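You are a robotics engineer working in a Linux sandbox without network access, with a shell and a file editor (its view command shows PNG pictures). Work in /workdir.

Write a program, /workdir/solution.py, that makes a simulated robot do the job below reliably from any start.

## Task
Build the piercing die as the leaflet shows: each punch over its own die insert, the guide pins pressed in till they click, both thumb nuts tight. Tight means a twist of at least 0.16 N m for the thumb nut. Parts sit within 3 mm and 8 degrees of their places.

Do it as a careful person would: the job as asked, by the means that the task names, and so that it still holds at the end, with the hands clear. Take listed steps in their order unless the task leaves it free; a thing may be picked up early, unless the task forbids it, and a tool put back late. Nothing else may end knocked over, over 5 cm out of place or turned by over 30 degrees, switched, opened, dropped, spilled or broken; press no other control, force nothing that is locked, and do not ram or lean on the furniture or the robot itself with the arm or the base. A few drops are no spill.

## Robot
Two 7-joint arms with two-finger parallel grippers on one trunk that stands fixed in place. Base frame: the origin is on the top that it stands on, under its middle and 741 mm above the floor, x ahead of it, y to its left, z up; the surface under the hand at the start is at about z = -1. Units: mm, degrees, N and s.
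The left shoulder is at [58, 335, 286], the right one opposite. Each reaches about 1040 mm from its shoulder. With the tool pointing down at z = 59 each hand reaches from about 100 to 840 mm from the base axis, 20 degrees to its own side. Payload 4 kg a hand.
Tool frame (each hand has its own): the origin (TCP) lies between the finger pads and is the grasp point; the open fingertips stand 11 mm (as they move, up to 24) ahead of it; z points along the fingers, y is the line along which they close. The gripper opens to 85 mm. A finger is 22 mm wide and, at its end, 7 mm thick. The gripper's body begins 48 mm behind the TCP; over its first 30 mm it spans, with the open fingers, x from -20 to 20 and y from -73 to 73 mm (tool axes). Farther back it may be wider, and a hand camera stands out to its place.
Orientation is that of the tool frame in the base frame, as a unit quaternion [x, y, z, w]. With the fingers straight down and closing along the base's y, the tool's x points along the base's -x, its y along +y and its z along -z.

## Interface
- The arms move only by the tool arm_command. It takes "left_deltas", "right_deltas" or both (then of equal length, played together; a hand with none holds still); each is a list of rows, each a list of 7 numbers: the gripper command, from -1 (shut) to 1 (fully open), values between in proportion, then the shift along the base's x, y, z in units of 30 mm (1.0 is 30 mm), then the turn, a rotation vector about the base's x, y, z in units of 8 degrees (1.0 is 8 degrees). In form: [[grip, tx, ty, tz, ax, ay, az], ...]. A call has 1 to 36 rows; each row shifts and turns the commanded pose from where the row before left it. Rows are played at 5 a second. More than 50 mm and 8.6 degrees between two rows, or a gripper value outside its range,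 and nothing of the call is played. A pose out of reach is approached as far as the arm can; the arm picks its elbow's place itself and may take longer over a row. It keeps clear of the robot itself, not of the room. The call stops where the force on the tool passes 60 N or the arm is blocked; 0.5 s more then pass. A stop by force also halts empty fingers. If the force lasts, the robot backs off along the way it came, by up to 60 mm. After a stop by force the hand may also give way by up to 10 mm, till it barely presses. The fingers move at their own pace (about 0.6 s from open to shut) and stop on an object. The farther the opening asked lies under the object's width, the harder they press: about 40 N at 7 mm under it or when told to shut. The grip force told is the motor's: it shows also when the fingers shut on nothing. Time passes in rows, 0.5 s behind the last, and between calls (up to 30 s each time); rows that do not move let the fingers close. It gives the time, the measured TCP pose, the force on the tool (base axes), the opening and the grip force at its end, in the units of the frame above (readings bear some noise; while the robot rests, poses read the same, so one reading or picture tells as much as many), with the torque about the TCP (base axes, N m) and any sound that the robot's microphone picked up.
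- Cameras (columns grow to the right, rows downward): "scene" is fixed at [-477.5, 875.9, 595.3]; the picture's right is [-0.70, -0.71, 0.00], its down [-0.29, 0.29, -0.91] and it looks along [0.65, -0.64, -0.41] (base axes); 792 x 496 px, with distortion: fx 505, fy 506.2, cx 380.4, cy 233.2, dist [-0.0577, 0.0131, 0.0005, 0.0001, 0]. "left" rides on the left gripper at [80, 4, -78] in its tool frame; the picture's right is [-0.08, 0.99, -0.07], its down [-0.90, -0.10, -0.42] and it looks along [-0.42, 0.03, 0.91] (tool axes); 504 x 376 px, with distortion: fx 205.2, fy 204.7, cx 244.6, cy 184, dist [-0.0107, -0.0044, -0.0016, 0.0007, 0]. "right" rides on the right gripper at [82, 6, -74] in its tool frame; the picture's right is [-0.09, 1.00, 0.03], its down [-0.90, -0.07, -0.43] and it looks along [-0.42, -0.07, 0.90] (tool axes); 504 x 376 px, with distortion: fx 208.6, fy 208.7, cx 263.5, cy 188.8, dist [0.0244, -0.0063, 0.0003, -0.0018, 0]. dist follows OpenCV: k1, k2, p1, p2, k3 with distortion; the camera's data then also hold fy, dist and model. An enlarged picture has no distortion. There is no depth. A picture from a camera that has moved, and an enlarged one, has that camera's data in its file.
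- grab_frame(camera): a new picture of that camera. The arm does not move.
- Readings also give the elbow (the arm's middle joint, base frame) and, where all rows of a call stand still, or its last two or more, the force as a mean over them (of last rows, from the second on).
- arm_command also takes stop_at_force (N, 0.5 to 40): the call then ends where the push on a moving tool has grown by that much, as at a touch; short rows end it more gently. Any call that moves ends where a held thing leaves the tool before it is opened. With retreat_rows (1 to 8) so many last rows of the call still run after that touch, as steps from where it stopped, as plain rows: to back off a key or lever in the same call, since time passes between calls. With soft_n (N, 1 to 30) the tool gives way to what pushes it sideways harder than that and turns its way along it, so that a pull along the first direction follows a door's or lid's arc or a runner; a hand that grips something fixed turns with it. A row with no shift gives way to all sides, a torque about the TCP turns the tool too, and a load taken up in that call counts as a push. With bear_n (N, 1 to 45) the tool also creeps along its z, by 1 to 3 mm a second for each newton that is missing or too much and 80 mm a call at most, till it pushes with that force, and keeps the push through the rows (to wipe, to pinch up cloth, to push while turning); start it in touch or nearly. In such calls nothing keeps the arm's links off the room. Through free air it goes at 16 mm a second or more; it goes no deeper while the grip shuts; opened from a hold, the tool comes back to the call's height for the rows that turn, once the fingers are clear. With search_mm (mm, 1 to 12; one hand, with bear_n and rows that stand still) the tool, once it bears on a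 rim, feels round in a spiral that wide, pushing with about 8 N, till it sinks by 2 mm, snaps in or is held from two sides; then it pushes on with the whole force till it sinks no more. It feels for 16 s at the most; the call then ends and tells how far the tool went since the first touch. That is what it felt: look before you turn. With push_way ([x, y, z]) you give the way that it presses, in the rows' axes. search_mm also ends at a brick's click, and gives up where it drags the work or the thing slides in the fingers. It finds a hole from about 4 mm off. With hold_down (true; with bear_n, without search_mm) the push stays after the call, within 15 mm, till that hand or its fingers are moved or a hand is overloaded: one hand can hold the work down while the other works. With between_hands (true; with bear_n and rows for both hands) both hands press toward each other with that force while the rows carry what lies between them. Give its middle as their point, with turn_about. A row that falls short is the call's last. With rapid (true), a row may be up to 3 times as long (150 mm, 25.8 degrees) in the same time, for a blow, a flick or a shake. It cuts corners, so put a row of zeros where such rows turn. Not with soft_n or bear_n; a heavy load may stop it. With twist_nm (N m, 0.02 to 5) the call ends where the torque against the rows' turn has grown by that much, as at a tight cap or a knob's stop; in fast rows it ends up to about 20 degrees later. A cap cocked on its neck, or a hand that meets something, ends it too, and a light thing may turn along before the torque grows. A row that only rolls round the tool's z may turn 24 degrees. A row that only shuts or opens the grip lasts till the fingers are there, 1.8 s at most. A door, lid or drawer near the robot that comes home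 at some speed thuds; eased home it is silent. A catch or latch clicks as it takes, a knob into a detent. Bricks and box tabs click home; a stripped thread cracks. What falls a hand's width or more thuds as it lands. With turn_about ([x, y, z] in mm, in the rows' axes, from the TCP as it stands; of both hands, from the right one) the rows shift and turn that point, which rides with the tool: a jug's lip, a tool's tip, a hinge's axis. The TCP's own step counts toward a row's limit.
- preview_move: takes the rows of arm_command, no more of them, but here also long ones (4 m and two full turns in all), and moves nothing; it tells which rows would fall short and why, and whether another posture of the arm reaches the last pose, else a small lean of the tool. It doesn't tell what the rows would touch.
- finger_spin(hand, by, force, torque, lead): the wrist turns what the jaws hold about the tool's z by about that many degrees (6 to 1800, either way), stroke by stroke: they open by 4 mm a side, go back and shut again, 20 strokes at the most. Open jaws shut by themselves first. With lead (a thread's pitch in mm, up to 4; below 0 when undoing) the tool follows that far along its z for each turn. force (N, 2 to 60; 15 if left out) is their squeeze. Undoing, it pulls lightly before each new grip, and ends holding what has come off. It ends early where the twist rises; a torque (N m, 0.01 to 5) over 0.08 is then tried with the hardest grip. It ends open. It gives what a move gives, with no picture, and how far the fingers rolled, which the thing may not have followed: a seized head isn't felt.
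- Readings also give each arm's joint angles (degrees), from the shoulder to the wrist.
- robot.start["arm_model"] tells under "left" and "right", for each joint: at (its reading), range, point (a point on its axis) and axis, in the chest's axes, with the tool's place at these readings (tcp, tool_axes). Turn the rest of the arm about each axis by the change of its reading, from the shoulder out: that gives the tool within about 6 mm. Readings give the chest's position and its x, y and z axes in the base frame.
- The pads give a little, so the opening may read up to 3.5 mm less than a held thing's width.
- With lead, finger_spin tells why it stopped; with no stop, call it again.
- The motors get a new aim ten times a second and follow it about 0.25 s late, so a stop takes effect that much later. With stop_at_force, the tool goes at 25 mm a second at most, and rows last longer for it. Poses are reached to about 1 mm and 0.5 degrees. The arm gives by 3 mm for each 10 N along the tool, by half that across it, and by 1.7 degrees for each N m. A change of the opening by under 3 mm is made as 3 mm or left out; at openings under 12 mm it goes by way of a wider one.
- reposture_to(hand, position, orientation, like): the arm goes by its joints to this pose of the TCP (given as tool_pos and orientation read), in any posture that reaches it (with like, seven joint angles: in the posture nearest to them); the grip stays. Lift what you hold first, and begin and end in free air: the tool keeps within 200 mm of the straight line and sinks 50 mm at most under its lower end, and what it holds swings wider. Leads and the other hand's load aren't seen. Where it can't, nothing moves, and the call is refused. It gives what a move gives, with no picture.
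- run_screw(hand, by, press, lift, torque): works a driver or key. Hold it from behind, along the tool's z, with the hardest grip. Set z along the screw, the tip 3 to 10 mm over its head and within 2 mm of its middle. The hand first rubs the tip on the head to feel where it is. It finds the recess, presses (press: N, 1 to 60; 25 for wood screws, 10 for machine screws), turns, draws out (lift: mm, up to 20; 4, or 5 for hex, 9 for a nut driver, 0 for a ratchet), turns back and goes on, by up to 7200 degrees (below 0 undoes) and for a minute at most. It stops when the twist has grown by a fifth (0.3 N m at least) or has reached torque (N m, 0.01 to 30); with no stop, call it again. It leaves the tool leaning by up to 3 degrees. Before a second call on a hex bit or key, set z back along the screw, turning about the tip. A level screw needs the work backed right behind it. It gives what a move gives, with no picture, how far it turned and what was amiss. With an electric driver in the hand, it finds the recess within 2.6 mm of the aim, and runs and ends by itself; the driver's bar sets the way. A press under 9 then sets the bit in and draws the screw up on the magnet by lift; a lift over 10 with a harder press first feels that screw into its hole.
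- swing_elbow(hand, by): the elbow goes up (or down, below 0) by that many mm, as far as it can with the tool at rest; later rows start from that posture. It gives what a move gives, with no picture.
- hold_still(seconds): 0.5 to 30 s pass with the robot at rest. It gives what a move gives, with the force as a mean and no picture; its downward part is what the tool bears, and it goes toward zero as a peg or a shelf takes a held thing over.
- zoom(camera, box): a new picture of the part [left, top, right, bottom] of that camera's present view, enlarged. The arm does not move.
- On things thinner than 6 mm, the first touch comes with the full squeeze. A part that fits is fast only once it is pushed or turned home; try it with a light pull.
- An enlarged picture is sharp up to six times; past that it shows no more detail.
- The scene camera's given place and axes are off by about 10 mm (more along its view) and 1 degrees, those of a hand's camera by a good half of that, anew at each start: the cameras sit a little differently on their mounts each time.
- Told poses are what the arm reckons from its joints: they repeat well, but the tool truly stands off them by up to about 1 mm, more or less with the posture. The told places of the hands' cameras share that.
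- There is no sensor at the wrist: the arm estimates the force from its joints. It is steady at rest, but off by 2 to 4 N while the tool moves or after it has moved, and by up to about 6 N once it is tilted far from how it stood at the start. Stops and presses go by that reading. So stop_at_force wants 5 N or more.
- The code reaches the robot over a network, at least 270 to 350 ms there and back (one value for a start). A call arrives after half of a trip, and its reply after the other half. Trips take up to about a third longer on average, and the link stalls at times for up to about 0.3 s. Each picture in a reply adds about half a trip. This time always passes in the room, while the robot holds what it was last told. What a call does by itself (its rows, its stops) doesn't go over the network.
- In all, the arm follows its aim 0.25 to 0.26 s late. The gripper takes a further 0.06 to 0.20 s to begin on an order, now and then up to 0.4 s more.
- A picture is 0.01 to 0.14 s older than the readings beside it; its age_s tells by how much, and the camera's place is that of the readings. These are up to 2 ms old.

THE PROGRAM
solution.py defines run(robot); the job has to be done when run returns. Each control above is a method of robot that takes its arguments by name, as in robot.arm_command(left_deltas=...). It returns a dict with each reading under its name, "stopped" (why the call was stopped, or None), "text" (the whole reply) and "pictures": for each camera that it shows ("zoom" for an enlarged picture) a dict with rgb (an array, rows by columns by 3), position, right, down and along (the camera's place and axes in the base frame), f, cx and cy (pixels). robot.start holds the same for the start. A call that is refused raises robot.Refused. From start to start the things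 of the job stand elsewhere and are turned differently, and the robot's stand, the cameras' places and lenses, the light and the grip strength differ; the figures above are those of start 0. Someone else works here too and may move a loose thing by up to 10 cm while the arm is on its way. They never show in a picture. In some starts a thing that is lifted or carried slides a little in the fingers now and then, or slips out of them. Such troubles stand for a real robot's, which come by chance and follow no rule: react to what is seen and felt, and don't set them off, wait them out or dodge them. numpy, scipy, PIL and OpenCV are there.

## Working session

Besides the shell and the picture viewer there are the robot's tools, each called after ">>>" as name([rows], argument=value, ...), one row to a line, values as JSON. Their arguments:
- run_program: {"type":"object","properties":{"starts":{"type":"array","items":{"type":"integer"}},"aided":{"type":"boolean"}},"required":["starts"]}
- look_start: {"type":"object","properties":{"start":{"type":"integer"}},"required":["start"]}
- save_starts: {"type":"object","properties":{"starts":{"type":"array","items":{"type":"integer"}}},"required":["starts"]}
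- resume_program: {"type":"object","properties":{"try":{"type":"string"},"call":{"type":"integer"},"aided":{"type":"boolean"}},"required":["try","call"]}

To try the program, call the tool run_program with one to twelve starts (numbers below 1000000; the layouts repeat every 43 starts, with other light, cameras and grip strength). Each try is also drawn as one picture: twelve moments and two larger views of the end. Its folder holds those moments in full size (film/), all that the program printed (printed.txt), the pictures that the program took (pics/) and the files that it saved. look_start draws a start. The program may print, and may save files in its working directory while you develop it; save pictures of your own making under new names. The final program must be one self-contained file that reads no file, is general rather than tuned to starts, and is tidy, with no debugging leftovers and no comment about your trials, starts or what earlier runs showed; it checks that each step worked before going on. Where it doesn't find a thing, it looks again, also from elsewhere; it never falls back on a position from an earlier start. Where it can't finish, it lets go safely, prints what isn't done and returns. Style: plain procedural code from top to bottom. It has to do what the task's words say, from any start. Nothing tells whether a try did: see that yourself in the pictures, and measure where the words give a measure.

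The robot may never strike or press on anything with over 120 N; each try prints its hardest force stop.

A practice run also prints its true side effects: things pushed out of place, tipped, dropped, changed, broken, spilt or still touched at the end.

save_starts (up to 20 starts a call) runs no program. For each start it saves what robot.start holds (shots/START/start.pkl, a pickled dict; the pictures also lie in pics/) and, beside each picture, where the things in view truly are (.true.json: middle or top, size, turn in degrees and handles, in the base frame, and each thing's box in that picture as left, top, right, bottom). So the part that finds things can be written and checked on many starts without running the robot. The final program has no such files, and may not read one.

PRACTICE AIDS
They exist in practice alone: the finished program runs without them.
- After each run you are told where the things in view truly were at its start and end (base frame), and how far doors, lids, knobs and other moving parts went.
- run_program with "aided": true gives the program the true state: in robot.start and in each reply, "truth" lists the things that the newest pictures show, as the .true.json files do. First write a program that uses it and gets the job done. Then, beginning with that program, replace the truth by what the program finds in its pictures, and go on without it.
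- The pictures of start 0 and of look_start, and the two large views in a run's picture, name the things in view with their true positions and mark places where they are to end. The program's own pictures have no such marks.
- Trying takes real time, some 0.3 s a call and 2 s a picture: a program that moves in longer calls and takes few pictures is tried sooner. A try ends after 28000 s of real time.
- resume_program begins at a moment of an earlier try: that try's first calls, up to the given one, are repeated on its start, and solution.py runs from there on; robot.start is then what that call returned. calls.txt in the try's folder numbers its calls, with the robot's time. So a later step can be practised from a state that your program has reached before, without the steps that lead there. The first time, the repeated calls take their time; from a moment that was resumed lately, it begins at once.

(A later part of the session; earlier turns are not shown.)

```bash
cd /workdir && cat src/d_vision.py src/g_detect.py
```

```text
# ---------------------------------------------------------------- seeing

def camera_pose(picture):
    u, _, v = np.linalg.svd(np.c_[picture['right'], picture['down'], picture['along']])
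    pose = shift(*picture['position'])
    pose[:3, :3] = u @ v
    return pose


def project(view, points):
    seen = local(view['pose'], points)
    return seen[..., :2] / np.maximum(seen[..., 2:], 1.0) * view['f'] + view['centre']


def sample(view, points):
    """Colour and validity (RGBA) of the picture at a two-dimensional array of points."""
    return cv2.remap(view['image'], project(view, points).astype(np.float32), None, cv2.INTER_LINEAR)


def in_view(view, points):
    points = np.reshape(points, (1, -1, 3))
    return sample(view, points)[0, :, 3] == 255 if points.size else np.zeros(0, bool)


def brightness(pixels):
    return np.log(pixels[..., :3].astype(np.float32) + 15)


def paint(canvas, view, points, value):
    """Fills the outline that a convex set of points has in the view."""
    points = points[local(view['pose'], points)[:, 2] > 5]
    if len(points):
        cv2.fillConvexPoly(canvas, cv2.convexHull(np.round(project(view, points)).astype(np.int32)), value)


def make_view(hand, picture, width, fingers=False):
    """An enlarged picture with its corrected camera; the fingers count as not valid, unless they are wanted."""
    camera = STATE['cameras'][hand]
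    tool = camera_pose(picture) @ np.linalg.inv(camera['told'])
    view = dict(hand=hand, tool=tool, width=width, pose=tool @ camera['mount'], f=picture['f'] * camera['scale'],
                centre=np.array([picture['cx'], picture['cy']]) - 0.5)
    valid = np.full(picture['rgb'].shape[:2], 255, np.uint8)
    for low, high in () if fingers else finger_boxes(width):
        grow = 0.5 * np.sign(high - low)
        paint(valid, view, apply(tool, box_points(low - grow, high + grow, 1000)), 0)
    return dict(view, image=np.dstack([cv2.GaussianBlur(picture['rgb'], (0, 0), 0.7), valid]))


def stitch(tiles):
    """Joins pictures taken from one place into one that looks straight down."""
    eye = tiles[0]['pose'][:3, 3]
    view = dict(tiles[0], pose=shift(*eye) @ turn(x=180), f=520)
    warps = [np.diag([view['f'], view['f'], 1]) @ view['pose'][:3, :3].T @ tile['pose'][:3, :3]
             @ np.c_[np.eye(3, 2), np.r_[-tile['centre'], tile['f']]] for tile in tiles]
    frame = np.array([[(0, 0), (504, 0), (0, 376), (504, 376)]], float)
    corners = np.clip(np.hstack([cv2.perspectiveTransform(frame, warp) for warp in warps])[0], -480, 480)
    view['centre'] = -corners.min(0)
    size = tuple(np.ptp(corners, axis=0).astype(int).tolist())
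    total, weights = 0, 1e-3
    for tile, warp in zip(tiles, warps):
        warp = np.c_[np.eye(3, 2), np.r_[view['centre'], 1]] @ warp
        inside = cv2.distanceTransform(np.pad(tile['image'][2:-2, 2:-2, 3], 2), cv2.DIST_L2, 3)
        weight = cv2.warpPerspective(inside, warp, size)[..., None]
        total = total + weight * cv2.warpPerspective(tile['image'], warp, size)
        weights = weights + weight
    view['image'] = np.round(total / weights).astype(np.uint8)
    view['image'][..., 3:] = 255 * (weights > 3)
    return view


def find_edges(view, points, ways, reach, shiny):
    """Looks across each edge for a step in the picture; on a shiny thing a step in hue counts most.

    Gives the direction looked along, the step's offset in mm, how sure it is (0 to 1), which points are in view,
    and the size of a pixel there.
    """
    rays = points - view['pose'][:3, 3]
    across = unit(np.cross(rays, ways))
    along = unit(np.cross(across, rays))
    pixel = np.maximum(rays @ view['pose'][:3, 2], 1)[:, None] / view['f']
    reach = np.maximum(reach, 1.5 * pixel)
    pitch = np.maximum(0.6 * pixel, reach / 14)
    count = int((reach / pitch).max()) + 5
    ticks = np.arange(-count, count + 1)
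    line = points[:, None] + (ticks * pitch)[..., None] * across[:, None]
    pixels = np.float32([sample(view, line + (k * pixel * along)[:, None]) for k in (-1.5, 0, 1.5)])
    valid = pixels[..., 3].min(0) == 255
    shades = pixels[..., :3] / (pixels[..., :3].mean((0, 2), keepdims=True) + 15)
    if shiny:
        shades = np.concatenate([0.25 * shades, 1.5 * hue(brightness(pixels))], -1)
    slope = np.linalg.norm((shades[:, :, 2:] - shades[:, :, :-2]).mean(0), axis=2)
    skew = np.linalg.norm(shades[2] - shades[0], axis=2)[:, 2:-2] * pitch / (1.5 * pixel)
    before, at, after = slope[:, :-2], slope[:, 1:-1], slope[:, 2:]
    rise = at - cv2.erode(slope, np.ones((1, 7), np.uint8))[:, 1:-1]
    offsets = (ticks[2:-2] + np.clip((before - after) / np.minimum(2 * (before + after) - 4 * at, -1e-9), -1, 1)) * pitch
    peaks = (at >= before) & (at > after) & (skew < 0.6 * at + 0.01) & valid[:, :-4] & valid[:, 4:]
    sure = peaks * rise ** 2 / (rise ** 2 + min(0.04, 2 * np.median(slope) + 0.005) ** 2)
    best = np.arange(len(points)), (sure * rise ** 0.3 * np.exp(-(offsets / reach) ** 2)).argmax(1)
    return across, offsets[best], sure[best], valid[:, count - 2:count + 3].all(1), pixel[:, 0]


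def edge_equations(view, points, ways, reach, pivot, shiny=False):
    """Weighted rows and offsets that tie a small motion about the pivot to the steps found in a picture."""
    across, offset, sure, valid, pixel = find_edges(view, points, ways, reach, shiny)
    spread = np.maximum(0.35 * reach, 0.6 * pixel)
    weight = sure * valid / np.sqrt(1 + (offset / spread) ** 4) / (0.2 + pixel)
    rows = np.c_[across, np.radians(np.cross(points - pivot, across))]
    hits = sure * np.exp(-(offset / np.maximum(0.5, pixel)) ** 2)
    return rows * weight[:, None], offset * weight, hits[valid]


def fit(body, views, reaches, others=(), slack=(30, 30, 30, 60, 60, 60)):
    """Moves a body, within about slack (mm, degrees), until its edges lie on those in the pictures.

    Each view may be off by the arm's small errors. The result tells which share of the edges was found (match) and
    how much edge was in view (length).
    """
    fitted, shiny = dict(body), body['kind'] == 'guide pin'
    spacing = float(np.clip(SHAPES[body['kind']]['extent'] / 35, 1.5, 5))
    eyes = np.array([view['pose'][:3, 3] for view in views])
    give = np.r_[slack, np.full(3 * len(views), min(0.8, 0.02 + 0.002 * np.ptp(eyes, axis=0).max()))]
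    drifts = np.zeros((len(views), 3))
    for reach in reaches:
        rows, hits = [np.diag(1 / give)], [[]]
        offsets = [np.r_[step_between(fitted['pose'], body['pose']), -drifts.ravel()] / give]
        for k, view in enumerate(views):
            points, ways = outline(fitted, view['pose'][:3, 3], spacing, others)
            shown = in_view(view, points)
            if shown.any():
                block, offset, hit = edge_equations(view, points[shown] + drifts[k], ways[shown], reach,
                                                    fitted['pose'][:3, 3], shiny)
                rows.append(np.c_[block, block[:, :3] @ np.eye(3, drifts.size, 3 * k)])
                offsets.append(offset)
                hits.append(hit)
        rows, hits = np.vstack(rows), np.concatenate(hits)
        step = np.linalg.solve(rows.T @ rows, rows.T @ np.concatenate(offsets))
        drifts += step[6:].reshape(-1, 3)
        fitted.update(pose=nudged(fitted['pose'], step), length=len(hits) * spacing,
                      match=hits.sum() / (len(hits) + 1) / (0.8 if shiny else 1))
    return fitted


def edge_maps(view, centre, half, pitch):
    """How well each of eight edge directions is borne out, as seen on the level plane through centre."""
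    ticks = np.arange(-half, half + 1) * pitch
    pixels = sample(view, centre + np.stack([*np.meshgrid(ticks, ticks, indexing='ij'), np.zeros((len(ticks),) * 2)], -1))
    shades = cv2.GaussianBlur(brightness(pixels), (0, 0), 0.6)
    dy, dx = cv2.Sobel(shades, -1, 1, 0), cv2.Sobel(shades, -1, 0, 1)
    valid = cv2.erode(pixels[..., 3], np.ones((5, 5), np.uint8)) == 255
    cos2, sin2 = (dx * dx - dy * dy).sum(2) * valid, (2 * dx * dy).sum(2) * valid
    power = np.hypot(cos2, sin2) + 1e-9
    sure = power / (power + 0.15 ** 2) * np.sqrt(power / cv2.dilate(power, np.ones((3, 3), np.uint8)))
    maps = []
    for angle in np.radians(np.arange(0, 360, 45)):
        agree = np.maximum(0, (cos2 * np.cos(angle) + sin2 * np.sin(angle)) / power) ** 3 * sure
        maps.append((cv2.blur(cv2.dilate(agree, np.ones((3, 3), np.uint8)), (3, 3)) - 0.35) * valid)
    return np.array(maps, np.float32)


def search(guesses, views, reach, step, lifts=(0,), others=(), touching=None):
    """Slides each guess over a level grid, reach (x, y) to either side, and gives each at its best place, best first.

    With touching, only places count at which the body comes close to that point.
    """
    centre = np.mean([guess['pose'][:3, 3] for guess in guesses], 0)
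    pitch = step / 2
    half = int((max(reach) + 1.6 * max(SHAPES[guess['kind']]['extent'] for guess in guesses)) / pitch) + 12
    xs, ys = (np.arange(-(r // step), r // step + 1) * step for r in reach)
    scores = np.zeros((len(guesses), len(lifts), len(xs), len(ys)), np.float32)
    for view in views:
        eye, maps = view['pose'][:3, 3], edge_maps(view, centre, half, pitch).ravel()
        for guess, score in zip(guesses, scores):
            points, ways = outline(guess, eye, 2.5 * step, others)
            rays = points - eye
            across = np.cross(rays, ways)
            layer = np.round(np.arctan2(across[:, 1], across[:, 0]) * 8 / np.pi).astype(np.int32) % 8
            for k, lift in enumerate(lifts):
                grow = (eye[2] - centre[2]) / np.maximum(-rays[:, 2:] - lift, 1)
                i, j = (np.clip(np.round((eye[n] - centre[n] + (rays[:, n:n + 1] + ticks) * grow) / pitch) + half,
                                0, 2 * half).astype(np.int32) for n, ticks in enumerate((xs, ys)))
                score[k] += maps.take(((layer[:, None] * (2 * half + 1) + i) * (2 * half + 1))[:, :, None] + j[:, None]).sum(0)
    found = []
    offsets = np.stack(np.meshgrid(lifts, xs, ys, indexing='ij'), -1).reshape(-1, 3)[:, (1, 2, 0)]
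    for guess, score in zip(guesses, scores.reshape(len(guesses), -1)):
        if touching is not None:
            score -= np.maximum(distance_to(guess, touching - offsets) - 10, 0) * 10
        found.append(dict(guess, pose=shift(*offsets[score.argmax()]) @ guess['pose'], score=score.max()))
    return sorted(found, key=lambda body: -body['score'])


# ---------------------------------------------------------------- finding loose parts

def hue(shades):
    return shades[..., ::2] - shades[..., 1:2]


def disc(radius):
    return cv2.getStructuringElement(cv2.MORPH_ELLIPSE, (2 * round(radius) + 1,) * 2)


def foreground(view):
    """A coarse copy of a downward view whose image holds, per pixel, the colour of what no known body explains.

    0 is unknown, 1 is background, and from 2 on the colours follow in the order of COLOURS.
    """
    image = cv2.resize(view['image'], None, fx=0.5, fy=0.5, interpolation=cv2.INTER_AREA)
    view = dict(view, f=view['f'] / 2, centre=view['centre'] / 2 - 0.25)
    shades = brightness(image) - STATE['cameras'][view['hand']]['grey']
    hues, light = hue(shades), shades[..., 1]
    material, hidden = np.zeros(light.shape, np.uint8), (image[..., 3] < 255).astype(np.uint8)
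    for body in scene():
        form = SHAPES[body['kind']]
        for k, prism in enumerate(form['solids'] + form['holes']):
            points = apply(body['pose'], prism_points(prism))
            if form['colour'] == 'wood' and prism in form['solids']:
                paint(material, view, points, 3 if k else 2)
            else:
                paint(hidden, view, points, 1)
            if body['kind'] == 'shoe' and k == 0:
                paint(material, view, points[prism_points(prism)[:, 2] == 0], 1)
                paint(hidden, view, points[prism_points(prism)[:, 2] == 0], 0)
    shown = (cv2.dilate(hidden, disc(1)) == 0) & (image[..., 3] == 255)
    plain = np.zeros(light.shape, bool)
    for value in np.unique(material[shown]):
        typical = hues[shown & (material == value) & ((hues[..., 0] < -0.07) | (value > 0))]
        usual = np.median(typical, 0) if len(typical) else np.float32(HUES['table'])
        strength = np.clip(hues @ usual / (usual @ usual + 1e-6), 0.7, 1.1)[..., None]
        around = cv2.dilate((material == value).astype(np.uint8), disc(2)) > 0
        plain |= around & (np.linalg.norm(hues - strength * usual, axis=2) < 0.06)
    weight = (plain & shown).astype(np.float32)
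    light = light - cv2.blur(light * weight, (41, 41)) / (cv2.blur(weight, (41, 41)) + 1e-6)
    plain &= (material != 1) | (np.abs(light) < 0.25)
    labels = 3 + np.linalg.norm(hues[..., None, :] - np.float32(list(HUES.values())), axis=3).argmin(2)
    labels[(labels == 3) & (light < -0.1)] = 2
    odd = (~plain & (labels < 2 + len(COLOURS))).astype(np.uint8)
    odd = cv2.morphologyEx(odd, cv2.MORPH_OPEN, disc(1)) > 0
    return dict(view, image=(np.where(odd, labels, 1) * shown).astype(np.uint8))


def labels_at(mask, points):
    return cv2.remap(mask['image'], project(mask, points).astype(np.float32), None, cv2.INTER_NEAREST)


def shows(labels, colour):
    return np.isin(labels, [COLOURS.index(look) + 2 for look in MAY_LOOK.get(colour, [colour])])


def colour_votes(masks, grid, wanted):
    """For each point of a grid, how far the views agree that it shows one of the wanted colours."""
    labels = np.array([labels_at(mask, grid) for mask in masks])
    own = np.any([shows(labels, colour) for colour in wanted], 0).sum(0)
    return (own / (own + 1.5 * (labels == 1).sum(0) + 0.3 * (labels > 1).sum(0) + 0.3)).astype(np.float32)


def resting(kind, point, tilts, coarse=False):
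    """The body in all its distinct turns at the given tilts, with its lowest point at the height of point."""
    form = SHAPES[kind]
    step, roll_step = (45, 45) if coarse else (240 / form['extent'], 240 / form['solids'][0][4])
    rolls = 360 / form['fold'] * fractions(360 / form['fold'], roll_step) if form['fold'] else [0]
    poses = []
    for tilt in tilts:
        if tilt % 180 == 0 and (tilt == 0 or not form['flips']):
            poses += list(turn(z=rolls) @ turn(y=tilt))
        elif 'plate' not in kind and (tilt <= 90 or not form['flips']):
            span = 180 if tilt == 90 and form['flips'] else 360
            poses += list(turn(z=span * fractions(span, step if tilt == 90 else 1.6 * step)) @ turn(y=tilt))
    return [dict(kind=kind, pose=shift(*point - apply(pose, skin(kind))[:, 2].min() * UP) @ pose) for pose in poses]


def lean_of(body):
    """By how many degrees a body is off standing or lying."""
    return (angle_between(body['pose'][:3, 2], UP) + 45) % 90 - 45


def levelled(body):
    """A body that all but stands or lies is taken to do so exactly."""
    if abs(lean_of(body)) > 90 / SHAPES[body['kind']]['extent']:
        return None
    return dict(body, pose=nudged(body['pose'], np.r_[0, 0, 0, lean_of(body) * unit(np.cross(body['pose'][:3, 2], UP))]))


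def refine(body, views, others, reaches=(3, 2, 1.5, 1)):
    """Fits a loose part to the views: resting level on the floor under it, unless the pictures say otherwise."""
    free = fit(body, views, reaches, others, slack=(5, 5, 2, 6, 6, 10))
    level = levelled(free) or levelled(body)
    if level is None:
        return free
    if abs(gap_under(level)) < 4:
        level['pose'] = shift(z=-gap_under(level)) @ level['pose']
    level = fit(level, views, reaches[1:], others, slack=(5, 5, 0.1, 0.01, 0.01, 10))
    return level if level['match'] > free['match'] - 0.05 else free


def merit(body, masks):
    """How well edges, colour and support speak for a fitted part: about 0.6 or more for a true one."""
    points = apply(body['pose'], skin(body['kind']) * (0.8, 0.8, 0.95))[None]
    labels = np.hstack([labels_at(mask, points) for mask in masks])
    own = shows(labels, SHAPES[body['kind']]['colour']).sum() / ((labels > 0).sum() + 1)
    filled = (labels > 1).sum() / ((labels > 0).sum() + 1)
    hovering = max(0, abs(gap_under(body)) - 2.5)
    leans_on_nothing = abs(lean_of(body)) > 10 and min(distance_to(other, points).min() for other in scene()) > 8
    return (body['match'] * min(1, body['length'] / 120) - max(0, 0.3 - own) - 0.5 * max(0, 0.7 - filled)
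            - min(0.3, 0.03 * hovering) - 0.12 * leans_on_nothing - 0.12 * (body['pose'][2, 2] < -0.9))


def identify(kinds, point, views, masks):
    """The part of one of the kinds that best explains the pictures around a point."""
    others = near(scene(), point, 70)
    shown = [k for k, mask in enumerate(masks) if labels_at(mask, point[None, None])[0, 0]]
    shown = sorted(shown, key=lambda k: np.linalg.norm(place_of(views[k]) - point))[:4]
    views, masks = [views[k] for k in shown], [masks[k] for k in shown]
    floors = floor_at(point + box_points((-24, -24, 15), (24, 24, 15), 3)) - STATE['table']
    best = dict(merit=0)
    for tilt_groups in (((0, 180), (90,)), ((22, 158), (45, 135), (68, 112))) if shown else ():
        for kind, tilts in product(kinds, tilt_groups):
            guesses = resting(kind, np.r_[point[:2], STATE['table']], tilts)
            reach, step, lifts = SHAPES[kind]['extent'] + 6, 2.4, np.unique(np.round(floors / 4)) * 4
            if 'plate' in kind:
                step, lifts = 5, np.union1d(lifts, [20])
            for guess in search(guesses, views[:3], (reach, reach), step, lifts, touching=point)[:3] if guesses else ():
                body = refine(guess, views, others, (1.3 * step, step, 1.5, 1))
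                best = max(best, dict(body, merit=merit(body, masks)), key=lambda found: found['merit'])
        if best['merit'] > 0.68:
            break
    return best


def level_grid(low, high, pitch):
    return np.insert(np.moveaxis(np.mgrid[low[0]:high[0]:pitch, low[1]:high[1]:pitch], 0, -1).astype(float),
                     2, STATE['table'], -1)


def map_clutter(views):
    """Notes the wide areas that are not bare table: other things, and whatever lies past its edge."""
    grid = level_grid(MAP_CORNER, MAP_CORNER + MAP_SIZE, MAP_CELL) + 15 * UP
    labels = np.array([labels_at(foreground(view), grid) for view in views])
    unseen = labels.max(0) == 0
    odd = cv2.blur(np.float32((labels > 1).sum(0) > 2 * (labels == 1).sum(0)), (5, 5)) > 0.3
    odd &= floor_at(grid + 100 * UP) < STATE['table'] + 1
    wide = cv2.morphologyEx(np.uint8(odd | unseen), cv2.MORPH_OPEN, disc(8))
    areas = cv2.connectedComponents(1 - cv2.dilate(wide, disc(1)))[1]
    table = areas == np.bincount(areas[areas > 0], minlength=2).argmax()
    beside_robot = np.min([distance_to(body, grid) for body in STATE['robot parts']], 0) < 70
    STATE['clutter'] = MAP_CELL * cv2.distanceTransform(np.uint8(table | unseen | beside_robot), cv2.DIST_L2, 3)


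def find_parts(views, wanted, low, high):
    """Adds to the loose parts those of the wanted kinds (a list with repeats) that show between two corners.

    Returns the points at which something of a wanted colour showed but could not be made out, the likeliest first.
    """
    masks = [foreground(view) for view in views]
    grid = level_grid(low, high, 3)
    grid[..., 2] = floor_at(grid + 105 * UP)
    busy = cv2.blur(colour_votes(masks, grid, COLOURS), (31, 31)) * (grid[..., 2] < STATE['table'] + 1)
    remote = np.min([distance_to(body, grid) for body in STATE['fixtures'][:2] + die()[:1]], 0)
    weight = np.exp(-(busy / 0.25) ** 2) / (1 + (remote / 250) ** 2) * (clutter_distance(grid) > 0)
    wanted, doubts = list(wanted), []
    for needed, colour in product((0.58, 0.5), ('blue', 'orange', 'red', 'white', 'black', 'brass')):
        lifts, votes, misses = (8, 20, 48) if colour == 'black' else (8, 20), None, 0
        while misses < 6 and (kinds := sorted({kind for kind in wanted if SHAPES[kind]['colour'] == colour})):
            if votes is None:
                votes = weight * [cv2.GaussianBlur(colour_votes(masks, grid + lift * UP, [colour]), (0, 0), 2)
                                  for lift in lifts]
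            if votes.max() < 0.06:
                break
            k, i, j = np.unravel_index(votes.argmax(), votes.shape)
            point = grid[i, j] + lifts[k] * UP
            votes *= np.linalg.norm(grid[..., :2] - point[:2], axis=2) > 14
            if colour_votes(masks, point + box_points((-6, -6, 0), (6, 6, 0), 3)[None], [colour]).mean() < 0.05:
                continue
            body = identify(kinds, point, views, masks)
            if body['merit'] < needed:
                misses += 1
                doubts.append((body['merit'], colour, point))
                continue
            STATE['loose'].append(body)
            wanted.remove(body['kind'])
            for mask, solid in product(masks, SHAPES[body['kind']]['solids']):
                paint(mask['image'], mask, apply(body['pose'], prism_points(solid) * 1.05), 0)
    colours = [SHAPES[kind]['colour'] for kind in wanted]
    return [point for _, colour, point in sorted(doubts, key=lambda doubt: -doubt[0]) if colour in colours]
```

```bash
cd /workdir && cat dev/hooks.py dev/lg.sh dev/rp.py dev/lib.py dev/tq.py dev/ed.py; ls runs | tail -30; ls runs/017_start9 | head -50
```

```text
# ======== DEV HOOKS (not in the final program)
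import pickle as _pk, time as _tm, traceback as _tb, sys as _sys, os as _os, resource as _rs
np.set_printoptions(precision=1,suppress=True,linewidth=200)
_D=dict(depth=0,n=0,log=None,rec=None,truth=None)
def _L(*a):
    _D['log'].write('%4d %6.1f %s%s\n'%(_D['n'],STATE.get('readings',{}).get('t',0),' '*_D['depth'],' '.join(map(str,a)))); _D['log'].flush()
def _pose(T):
    return '[%.1f %.1f %.1f t%.1f h%.1f]'%(*T[:3,3],angle_between(T[:3,2],UP),heading_of(T))
def _s(x):
    if isinstance(x,dict):
        if 'kind' in x: return '<%s %s m%.2f/%d>'%(x['kind'],_pose(x['pose']),x.get('match',0),x.get('length',0))
        if 'grip' in x: return '<plan %s c%.1f w%.0f gap%d grip%s target%s>'%(x['hand'],x['cost'],x['width'],x['gap'],_pose(np.linalg.inv(x['grip'])),_pose(x['target']))
        return 'v%s'%x.get('n','') if 'image' in x else '{}'
    if isinstance(x,np.ndarray): return _pose(x) if x.shape==(4,4) else str(x) if x.size<7 else 'arr'
    if isinstance(x,(list,tuple)): return '('+' '.join(_s(e) for e in x[:4])+')'
    if isinstance(x,float): return '%.1f'%x
    return 'fn' if callable(x) else str(x)
def _wrap(name,post=None,enter=False):
    f=globals().get(name)
    if f is None: return
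    def g(*a,**k):
        head=name+' '+' '.join(_s(x) for x in a); t=_tm.process_time()
        if name in('do_step',) and _D['rec']:
            _pk.dump((_D['n'],{k:v for k,v in STATE.items() if k!='robot'}|{'readings':{k:v for k,v in STATE['readings'].items() if k!='pictures'}}),open('snap%02d.pkl'%len(STATE['built']),'wb'))
        if enter: _L('>',head)
        _D['depth']+=1
        try: r=f(*a,**k)
        finally: _D['depth']-=1
        t=_tm.process_time()-t
        _L('< '+name if enter else head,'->',_s(r),post(*a) if post else '','cpu%.0f'%t if t>1 else ''); return r
    globals()[name]=g
for _n in 'explore do_step fit_part pick_up set_aside seek line_up lower press screw_on put_down shove'.split(): _wrap(_n,enter=True)
for _n in 'travel find_fixture access_to_spot plan_shove spin'.split(): _wrap(_n)
def _tru(step,*a):
    T=_D['truth'] or []; sh=[t for t in T if 'shoe' in t['name']]
    if not sh: return ''
    S=shift(*sh[0]['centre'][:2],sh[0]['foot_top_z'][0]+22)@turn(z=sh[0]['yaw'])
    return 'TRUE '+' '.join('%s t%s'%(np.round(local(S,t['centre'])-step[1]),t.get('tilt')) for t in T if all(w in t['name'] for w in step[0].split()) and np.linalg.norm(local(S,t['centre'])-step[1])<70)
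_wrap('seen_in_place',_tru)
_wrap('calibrate',lambda h:(step_between(STATE['cameras'][h]['told'],STATE['cameras'][h]['mount']),round(STATE['cameras'][h]['scale'],4),_s(STATE['shoe'])))
_wrap('adjust_camera',lambda h,v,s,*a:[round(float(b['match']),2) for b in s])
_wrap('recheck',lambda p,*a:_s(p)); _wrap('check_grip',lambda *a:_s(STATE['held'])); _wrap('locate_shoe',lambda *a:_s(STATE['shoe']))
_wrap('find_parts',lambda *a:'missing %s\n'%missing_kinds()+'\n'.join('      '+_s(b) for b in STATE['loose']))
_call=call
def call(control,**a):
    try: r=_call(control,**a)
    except STATE['robot'].Refused as e:
        _L('REFUSED',control,e)
        if _D['rec']: _pk.dump((control,None),_D['rec'])
        _D['n']+=1; raise
    _D['n']+=1
    if r.get('truth'): _D['truth']=r['truth']
    if _D['rec']:
        q=dict(r); q['pictures']={c:dict(p,rgb=cv2.imencode('.png',p['rgb'],[cv2.IMWRITE_PNG_COMPRESSION,1])[1]) for c,p in (r.get('pictures') or {}).items()}; _pk.dump((control,q),_D['rec']); _D['rec'].flush()
    ex=[l[:400] for l in r['text'].split('\n') if not l.startswith(('left_','right_','chest','t:','stops so','head pan')) and 'joints allow' not in l] if control!='zoom' else []
    opt={k:v for k,v in a.items() if k in('stop_at_force','bear_n','search_mm','by','torque','twist_nm','soft_n')}
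    h=a.get('hand') or ('left' if 'left_deltas' in a else 'right')
    if ex or opt: _L(' .',control[:3],opt,r[h+'_tool_pos'],'F',r[h+'_ft_force'],'M',r[h+'_ft_torque'][2],'w',r[h+'_gripper_width'],*ex)
    return r
_zoomed=zoomed
def zoomed(*a,**k): return dict(_zoomed(*a,**k),n=_D['n'])
_run=run
def run(robot):
    _D.update(log=open('log.txt','w'),rec=open('rec.pkl','wb')); _pk.dump(dict(robot.start),open('start.pkl','wb'))
    try: _run(robot)
    except Exception: _L(_tb.format_exc()); print(_tb.format_exc()[-300:])
    finally: _L('END cpu',round(_tm.process_time()),'MB',_rs.getrusage(0).ru_maxrss//1024,'built',len(STATE['built']))
#!/bin/bash
# lg.sh run_start from to
awk -v a=${2:-0} -v b=${3:-99999} '$1+0>=a && $1+0<=b && $1 ~ /^[0-9]/ {$2=""; print}' /workdir/runs/$1/log.txt | sed -E "s/np.float64//g; s/array//g; s/stopped in row [0-9]+ \((left|right) hand\): //; s/the force on the tool changed by as much.*/TOUCH/; s/; the commanded pose.*//; s/the (left|right) tool went since the first touch/went/; s/'stop_at_force': /saf/; s/, / /g; s/ +/ /g; s/locate_shoe \((v[0-9]+)\) \(.*\) ->/shoe \1/; s/ t0.0//g; s/ M -?[0-9.]+ w/ w/; s/it sank and bears.*/SANK/; s/recheck <[^>]*>/recheck/" | grep -v "travel .* True\|> pick_up\|< lower\|> lower\|< press\|> line_up\|< line_up -> True\|< do_step" | cut -c1-${W:-170}
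exec(open('/workdir/dev/lib.py').read())
def rec(run):
    out=[None]; f=open(f'/workdir/runs/{run}/rec.pkl','rb')
    try:
        while 1: out.append(pickle.load(f))
    except Exception: return out
def snap(run,k=0):
    n,S=pickle.load(open(f'/workdir/runs/{run}/snap{k:02d}.pkl','rb')); STATE.update(S); return n
def dec(r): return dict(r,pictures={c:dict(p,rgb=cv2.imdecode(p['rgb'],1)) for c,p in r['pictures'].items()})
def upto(R,n):
    for c,r in R[1:n+1]:
        if r: STATE['readings'].update(r)
def view(R,n,fingers=False):
    upto(R,n); p=dec(R[n][1])['pictures']['zoom']; h=min(HANDS,key=lambda h:np.linalg.norm(tool_pose(h)[:3,3]-p['position']))
    return make_view(h,p,opening(h),fingers)
class Replay:
    class Refused(Exception): pass
    def __init__(s,R,n,end=10**9): s.R=R; s.n=n; s.end=end
    def __getattr__(s,name):
        def f(**a):
            s.n+=1
            if s.n>=len(s.R) or s.n>s.end or s.R[s.n][0]!=name: raise StopIteration((s.n,name))
            if s.R[s.n][1] is None: raise s.Refused()
            return dec(s.R[s.n][1])
        return f
import glob,pickle,time,sys,os
for _f in sorted(glob.glob('/workdir/src/*.py')): exec(compile(open(_f).read(),_f,'exec'))
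sys.path.insert(0,"/workdir/dev"); from mont import mont
np.set_printoptions(precision=2,suppress=True,linewidth=170)
cv2.setNumThreads(1)
S5=[0, 1, 2, 3, 7, 9, 11, 12, 14, 15, 18, 19]
CAL=pickle.load(open('/workdir/dev/cal3.pkl','rb'))
C5=pickle.load(open('/workdir/dev/c5.pkl','rb'))
def st_tool(s,h):
    T=shift(*s[h+'_tool_pos']); T[:3,:3]=Rotation.from_quat(s[h+'_orientation']).as_matrix(); return T
def load5(s,cal=True):
    L=pickle.load(open(f'/workdir/runs/005_start{s}/log.pkl','rb')); STATE['cameras']={}
    for h in HANDS:
        e=[e for e in L if e['tag']==h+' grip 8'][0]
        told=np.linalg.inv(st_tool(e['state'],h))@camera_pose(e['pic']); c=CAL[s,h][0][6:]*cal
        STATE['cameras'][h]=dict(told=told,mount=told@shift(*c[:3])@turn(*-c[3:6]),scale=1+c[6]/100)
    if cal: STATE['cameras']={h:dict(C5[s,h]) for h in HANDS}
    STATE['table']=CAL[s,'left'][1][2]-22
    return L
def ev(e): return make_view(e['hand'],e['pic'],e['state'][e['hand']+'_gripper_width'])
def survey5(s):
    L=load5(s)
    return [stitch([ev(e) for e in L if e['tag']==f'{h} survey {k}']) for h in HANDS for k in range(6)]
def drawn(view,bodies,col=(0,255,0),sp=3,others=()):
    im=(view['image'][...,:3]*(0.5+0.5*(view['image'][...,3:]>0))).astype(np.uint8)
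    for b in bodies:
        for p in project(view,outline(b,view['pose'][:3,3],sp,[o for o in others if o is not b])[0]):
            if np.all(np.abs(p)<5000): cv2.circle(im,tuple(np.int32(p*16)),8,col,-1,cv2.LINE_AA,4)
    return im
def crop(view,im,X,r=40,sc=3):
    u=project(view,X); return cv2.resize(cv2.getRectSubPix(im,(2*r,2*r),(float(u[0]),float(u[1]))),None,fx=sc,fy=sc,interpolation=cv2.INTER_CUBIC)
def yaw_of(T): return np.degrees(np.arctan2(T[1,0],T[0,0]))

def _torque_test():
    for k,x in enumerate((-78,78)):
        top=apply(STATE['shoe']['pose'],(x,0,86.3+21))
        tools=np.array([pointing(top,h) for h in range(0,360,15)])
        (cost,i),hand=min((roomiest(h,tools,np.zeros(24),hand_hull(29,12),boxed(scene())[:3]),h) for h in HANDS)
        T=np.linalg.inv(STATE['shoe']['pose'])@tools[i]
        travel(hand,shift(z=42)@tools[i]); set_grip(hand,45); look_at_shoe(hand); travel(hand,STATE['shoe']['pose']@T); r=set_grip(hand,0)
        r=_call('hold_still',seconds=1); m0=r[hand+'_ft_torque'][2]; h0=tool_pose(hand); out=[]
        for j in range(16):
            play(hand,[np.r_[0,0,0,0,0,-(0.7 if j<8 else 3)]]); r=call('hold_still',seconds=0.6); m=r[hand+'_ft_torque'][2]-m0
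            out.append('%.1f:%.2f'%(-step_between(h0,tool_pose(hand))[5],m))
            if abs(m)>(0.45,1.2)[k]: break
        _L('TORQUE m0 %.2f'%m0,*out); set_grip(hand,45); rise(hand,42)
_run0=_run
def _run(robot):
    _run0(robot)
    if len(STATE['built'])==19: _torque_test()
import re
def sub(p,a,b,n=1):
    p='/workdir/src/'+p; s=open(p).read(); assert a in s,(p,a); open(p,'w').write(s.replace(a,b) if n==0 else s.replace(a,b,n))
def fn(p,name,new):
    """replace a top-level function"""
    p='/workdir/src/'+p; s=open(p).read(); m=re.search(r'^def '+name+r'\(.*?(?=^\S|\Z)(?<!\A)',s,re.S|re.M)
    a=s.index('def '+name+'('); m=re.search(r'\n\n\n(?=\S)|\n*\Z',s[a:]); open(p,'w').write(s[:a]+new.strip('\n')+s[a+m.start():])
005_start11
005_start12
005_start14
005_start15
005_start18
005_start19
005_start2
005_start3
005_start7
005_start9
006_start11
011_start15
012_start1
012_start12
012_start15
012_start18
012_start3
012_start9
013_start15
014_start1
015_start12
016_start12
017_start0
017_start1
017_start12
017_start15
017_start18
017_start3
017_start7
017_start9
calls.txt
film
film.png
log.txt
pics
printed.txt
rec.pkl
snap00.pkl
snap01.pkl
snap02.pkl
snap03.pkl
snap04.pkl
solution.py
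start.pkl
```

```bash
cd /workdir && W=220 dev/lg.sh 017_start9 170 260; echo ......; W=260 dev/lg.sh 017_start9 480 505
```

```text
170 shoe v170 True <shoe [376.9 57.9 12.9 h0.4] m0.75/1315>
171 seen_in_place (small insert (-39 0 -1) 0) 7.0 -> <small insert [-39.0 -0.1 5.5 t0.1 h0.0] m0.95/141> TRUE [0. 0. 6.] t0
171 > press <small insert [-39.0 -0.1 5.5 t0.1 h0.0] m0.95/141> (10 16 22 28)
175 shoe v175 True <shoe [376.9 57.7 12.7 h0.5] m0.76/1326>
178 . arm {saf7} [337.4 57.6 52.7] F [-0.9 -0.8 2.3] w 0.0 TOUCH
179 . arm {saf7} [337.4 57.6 52.6] F [-2.7 1.3 7.4] w 0.0
180 . arm {'bear_n': 10 'soft_n': 2} [337.4 57.7 52.6] F [-2.0 0.6 9.2] w 0.0
181 . arm {'bear_n': 16 'soft_n': 2} [337.6 57.6 50.3] F [-2.4 1.0 14.9] w 0.0
182 . arm {'bear_n': 22 'soft_n': 2} [337.3 57.7 46.4] F [-2.8 1.1 22.5] w 0.0
183 . arm {'bear_n': 28 'soft_n': 2} [337.2 57.8 46.4] F [-1.8 -0.4 26.0] w 0.0
187 shoe v187 True <shoe [376.5 58.1 12.9 h0.4] m0.75/1163>
188 seen_in_place (small insert (-39 0 -1) 0) 7.0 -> <small insert [-39.0 -0.1 -0.8 t0.5 h-0.0] m0.97/129> TRUE [0. 0. 0.] t0
188 < fit_part -> True
188 > do_step (square insert (0 0 -1) 0)
188 > fit_part <square insert [303.0 433.1 12.0 h50.1] m0.74/1059> (square insert (0 0 -1) 0) fn
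193 recheck (v193) -> False <square insert [303.0 433.1 12.0 h50.1] m0.74/1059>
193 < pick_up -> None
193 < fit_part -> False
193 > seek square insert
218 locate_shoe (v196 v204 v212) -> True <shoe [377.6 57.6 12.4 h0.3] m0.93/457>
218 find_parts (v196 v204 v212) (square insert) (123.0 213.1) (483.0 653.1) -> () missing []
218 < seek -> None cpu2
218 > fit_part <square insert [316.2 353.5 12.0 h51.7] m0.69/855> (square insert (0 0 -1) 0) fn
222 recheck (v222) -> True <square insert [317.1 353.7 14.6 t0.2 h51.8] m0.91/216>
224 . arm {saf8} [319.2 351.6 41.5] F [0.2 -1.6 0.4] w 35.7
225 recheck (v222 v225) -> True <square insert [317.0 353.6 14.6 t0.2 h-38.1] m0.81/427>
228 . arm {} [319.5 351.6 83.9] F [-0.5 -2.0 1.2] w 0.0 the held thing left the tool
228 < pick_up -> <plan left c10.5 w24 gap12 grip[8.7 -0.0 26.5 t155.0 h0.0] target[377.6 57.6 14.4 h-89.7]>
231 check_grip left -> False <square insert [8.5 -0.0 26.1 t154.9 h0.0] m0.00/0>
231 < line_up -> False
231 > put_down left [317.1 353.7 14.6 t0.2 h-38.2]
231 check_grip left -> False <square insert [8.5 -0.0 26.1 t154.9 h0.0] m0.00/0>
233 < put_down -> None
233 < fit_part -> False
233 > seek square insert
258 locate_shoe (v235 v243 v252) -> True <shoe [377.1 57.8 12.1 h0.4] m0.77/5070>
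258 find_parts (v235 v243 v252) (square insert guide pin) (197.7 -162.5) (557.7 277.5) -> () missing ['square insert' 'guide pin']
......
480 shoe v480 True <shoe [377.5 58.0 12.5 h0.2] m0.64/1155>
483 . arm {saf7} [337.8 15.7 59.3] F [0.5 -0.1 0.9] w 0.0
484 . arm {'bear_n': 10 'soft_n': 2} [339.1 16.1 57.0] F [-1.2 -1.4 10.4] w 0.0
485 . arm {'bear_n': 16 'soft_n': 2} [338.8 15.9 52.2] F [0.3 -1.5 13.1] w 0.0 heard: snap
489 shoe v489 True <shoe [377.3 58.0 12.3 h0.2] m0.63/959>
490 seen_in_place (guide pin (-39 -42 3) 0) 7.9 -> <guide pin [-39.1 -41.9 4.0 t0.5 h0.0] m0.96/115> TRUE [0. 0. 0.] t0
490 < fit_part -> True
490 > do_step (guide pin (39 -42 3) 0)
490 > fit_part <guide pin [482.5 583.4 -3.0 t82.6 h-10.5] m0.57/160> (guide pin (39 -42 3) 0) fn
493 . rep {} [470.1 603.9 141.5] F [-0.8 -2.1 2.7] w 22.8 stopped (left hand): the force on the tool passed its limit at 64 N (the readings are from after the stop)
493 travel left [497.8 580.8 60.7 t149.4 h170.1] -> False
493 < pick_up -> None
493 < fit_part -> False
493 > fit_part <guide pin [482.5 583.4 -3.0 t82.6 h-10.5] m0.57/160> (guide pin (39 -42 3) 0) fn
494 . rep {} [469.1 600.3 140.7] F [-0.6 -3.4 9.3] w 25.5 stopped (left hand): the force on the tool passed its limit at 65 N (the readings are from after the stop)
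494 travel left [497.8 580.8 60.7 t149.4 h170.1] -> False
494 < pick_up -> None
494 < fit_part -> False
494 > fit_part <guide pin [482.5 583.4 -3.0 t82.6 h-10.5] m0.57/160> (guide pin (39 -42 3) 0) fn
495 . rep {} [468.7 596.5 140.4] F [0.8 -3.3 1.1] w 29.2 stopped (left hand): the force on the tool passed its limit at 66 N (the readings are from after the stop)
495 travel left [497.8 580.8 60.7 t149.4 h170.1] -> False
495 < pick_up -> None
495 < fit_part -> False
495 > fit_part <guide pin [482.5 583.4 -3.0 t82.6 h-10.5] m0.57/160> (guide pin (39 -42 3) 0) fn
496 . rep {} [466.0 592.9 138.4] F [-4.8 -5.0 3.9] w 35.4 stopped (left hand): the force on the tool passed its limit at 65 N (the readings are from after the stop)
496 travel left [497.8 580.8 60.7 t149.4 h170.1] -> False
496 < pick_up -> None
496 < fit_part -> False
496 > fit_part <guide pin [482.5 583.4 -3.0 t82.6 h-10.5] m0.57/160> (guide pin (39 -42 3) 0) fn
497 . rep {} [467.7 590.9 140.0] F [0.6 -4.4 4.4] w 35.4 stopped (left hand): the force on the tool passed its limit at 64 N (the readings are from after the stop)
497 travel left [497.8 580.8 60.7 t149.4 h170.1] -> False
497 < pick_up -> None
497 < fit_part -> False
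497 > fit_part <guide pin [482.5 583.4 -3.0 t82.6 h-10.5] m0.57/160> (guide pin (39 -42 3) 0) fn
498 . rep {} [464.9 587.8 137.8] F [-0.8 0.1 3.6] w 37.7 stopped (left hand): the force on the tool passed its limit at 64 N (the readings are from after the stop)
498 travel left [497.8 580.8 60.7 t149.4 h170.1] -> False
498 < pick_up -> None
498 < fit_part -> False
498 > fit_part <guide pin [482.5 583.4 -3.0 t82.6 h-10.5] m0.57/160> (guide pin (39 -42 3) 0) fn
499 . rep {} [464.7 585.3 137.9] F [-2.1 -4.7 5.8] w 40.5 stopped (left hand): the force on the tool passed its limit at 64 N (the readings are from after the stop)
499 travel left [497.8 580.8 60.7 t149.4 h170.1] -> False
499 < pick_up -> None
499 < fit_part -> False
499 > fit_part <guide pin [482.5 583.4 -3.0 t82.6 h-10.5] m0.57/160> (guide pin (39 -42 3) 0) fn
500 . rep {} [463.5 581.3 136.8] F [-2.0 -2.9 6.6] w 42.8 stopped (left hand): the arm was blocked (hand on something outside)
500 travel left [497.8 580.8 60.7 t149.4 h170.1] -> False
500 < pick_up -> None
500 < fit_part -> False
500 > fit_part <guide pin [482.5 583.4 -3.0 t82.6 h-10.5] m0.57/160> (guide pin (39 -42 3) 0) fn
501 . rep {} [462.9 579.4 135.3] F [0.2 -3.5 3.4] w 42.5 stopped (left hand): the arm was blocked (hand on something outside)
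501 travel left [497.8 580.8 60.7 t149.4 h170.1] -> False
501 < pick_up -> None
501 < fit_part -> False
501 > fit_part <guide pin [482.5 583.4 -3.0 t82.6 h-10.5] m0.57/160> (guide pin (39 -42 3) 0) fn
502 . rep {} [463.0 577.9 134.0] F [0.6 -3.5 2.7] w 42.5 stopped (left hand): the arm was blocked (hand on something outside)
502 travel left [497.8 580.8 60.7 t149.4 h170.1] -> False
502 < pick_up -> None
502 < fit_part -> False
502 > fit_part <guide pin [482.5 583.4 -3.0 t82.6 h-10.5] m0.57/160> (guide pin (39 -42 3) 0) fn
503 . rep {} [463.0 578.1 133.7] F [2.1 -2.7 4.0] w 42.5 stopped (left hand): the arm was blocked (hand on something outside)
503 travel left [497.8 580.8 60.7 t149.4 h170.1] -> False
503 < pick_up -> None
503 < fit_part -> False
503 > fit_part <guide pin [482.5 583.4 -3.0 t82.6 h-10.5] m0.57/160> (guide pin (39 -42 3) 0) fn
504 . rep {} [464.0 577.5 134.4] F [-0.6 -4.7 2.8] w 42.2 stopped (left hand): the arm was blocked (hand on something outside)
504 travel left [497.8 580.8 60.7 t149.4 h170.1] -> False
504 < pick_up -> None
504 < fit_part -> False
504 > fit_part <guide pin [482.5 583.4 -3.0 t82.6 h-10.5] m0.57/160> (guide pin (39 -42 3) 0) fn
505 . rep {} [464.0 577.0 134.5] F [0.5 -2.6 1.7] w 42.5 stopped (left hand): the arm was blocked (hand on something outside)
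505 travel left [497.8 580.8 60.7 t149.4 h170.1] -> False
505 < pick_up -> None
505 < fit_part -> False
505 > fit_part <guide pin [482.5 583.4 -3.0 t82.6 h-10.5] m0.57/160> (guide pin (39 -42 3) 0) fn
```

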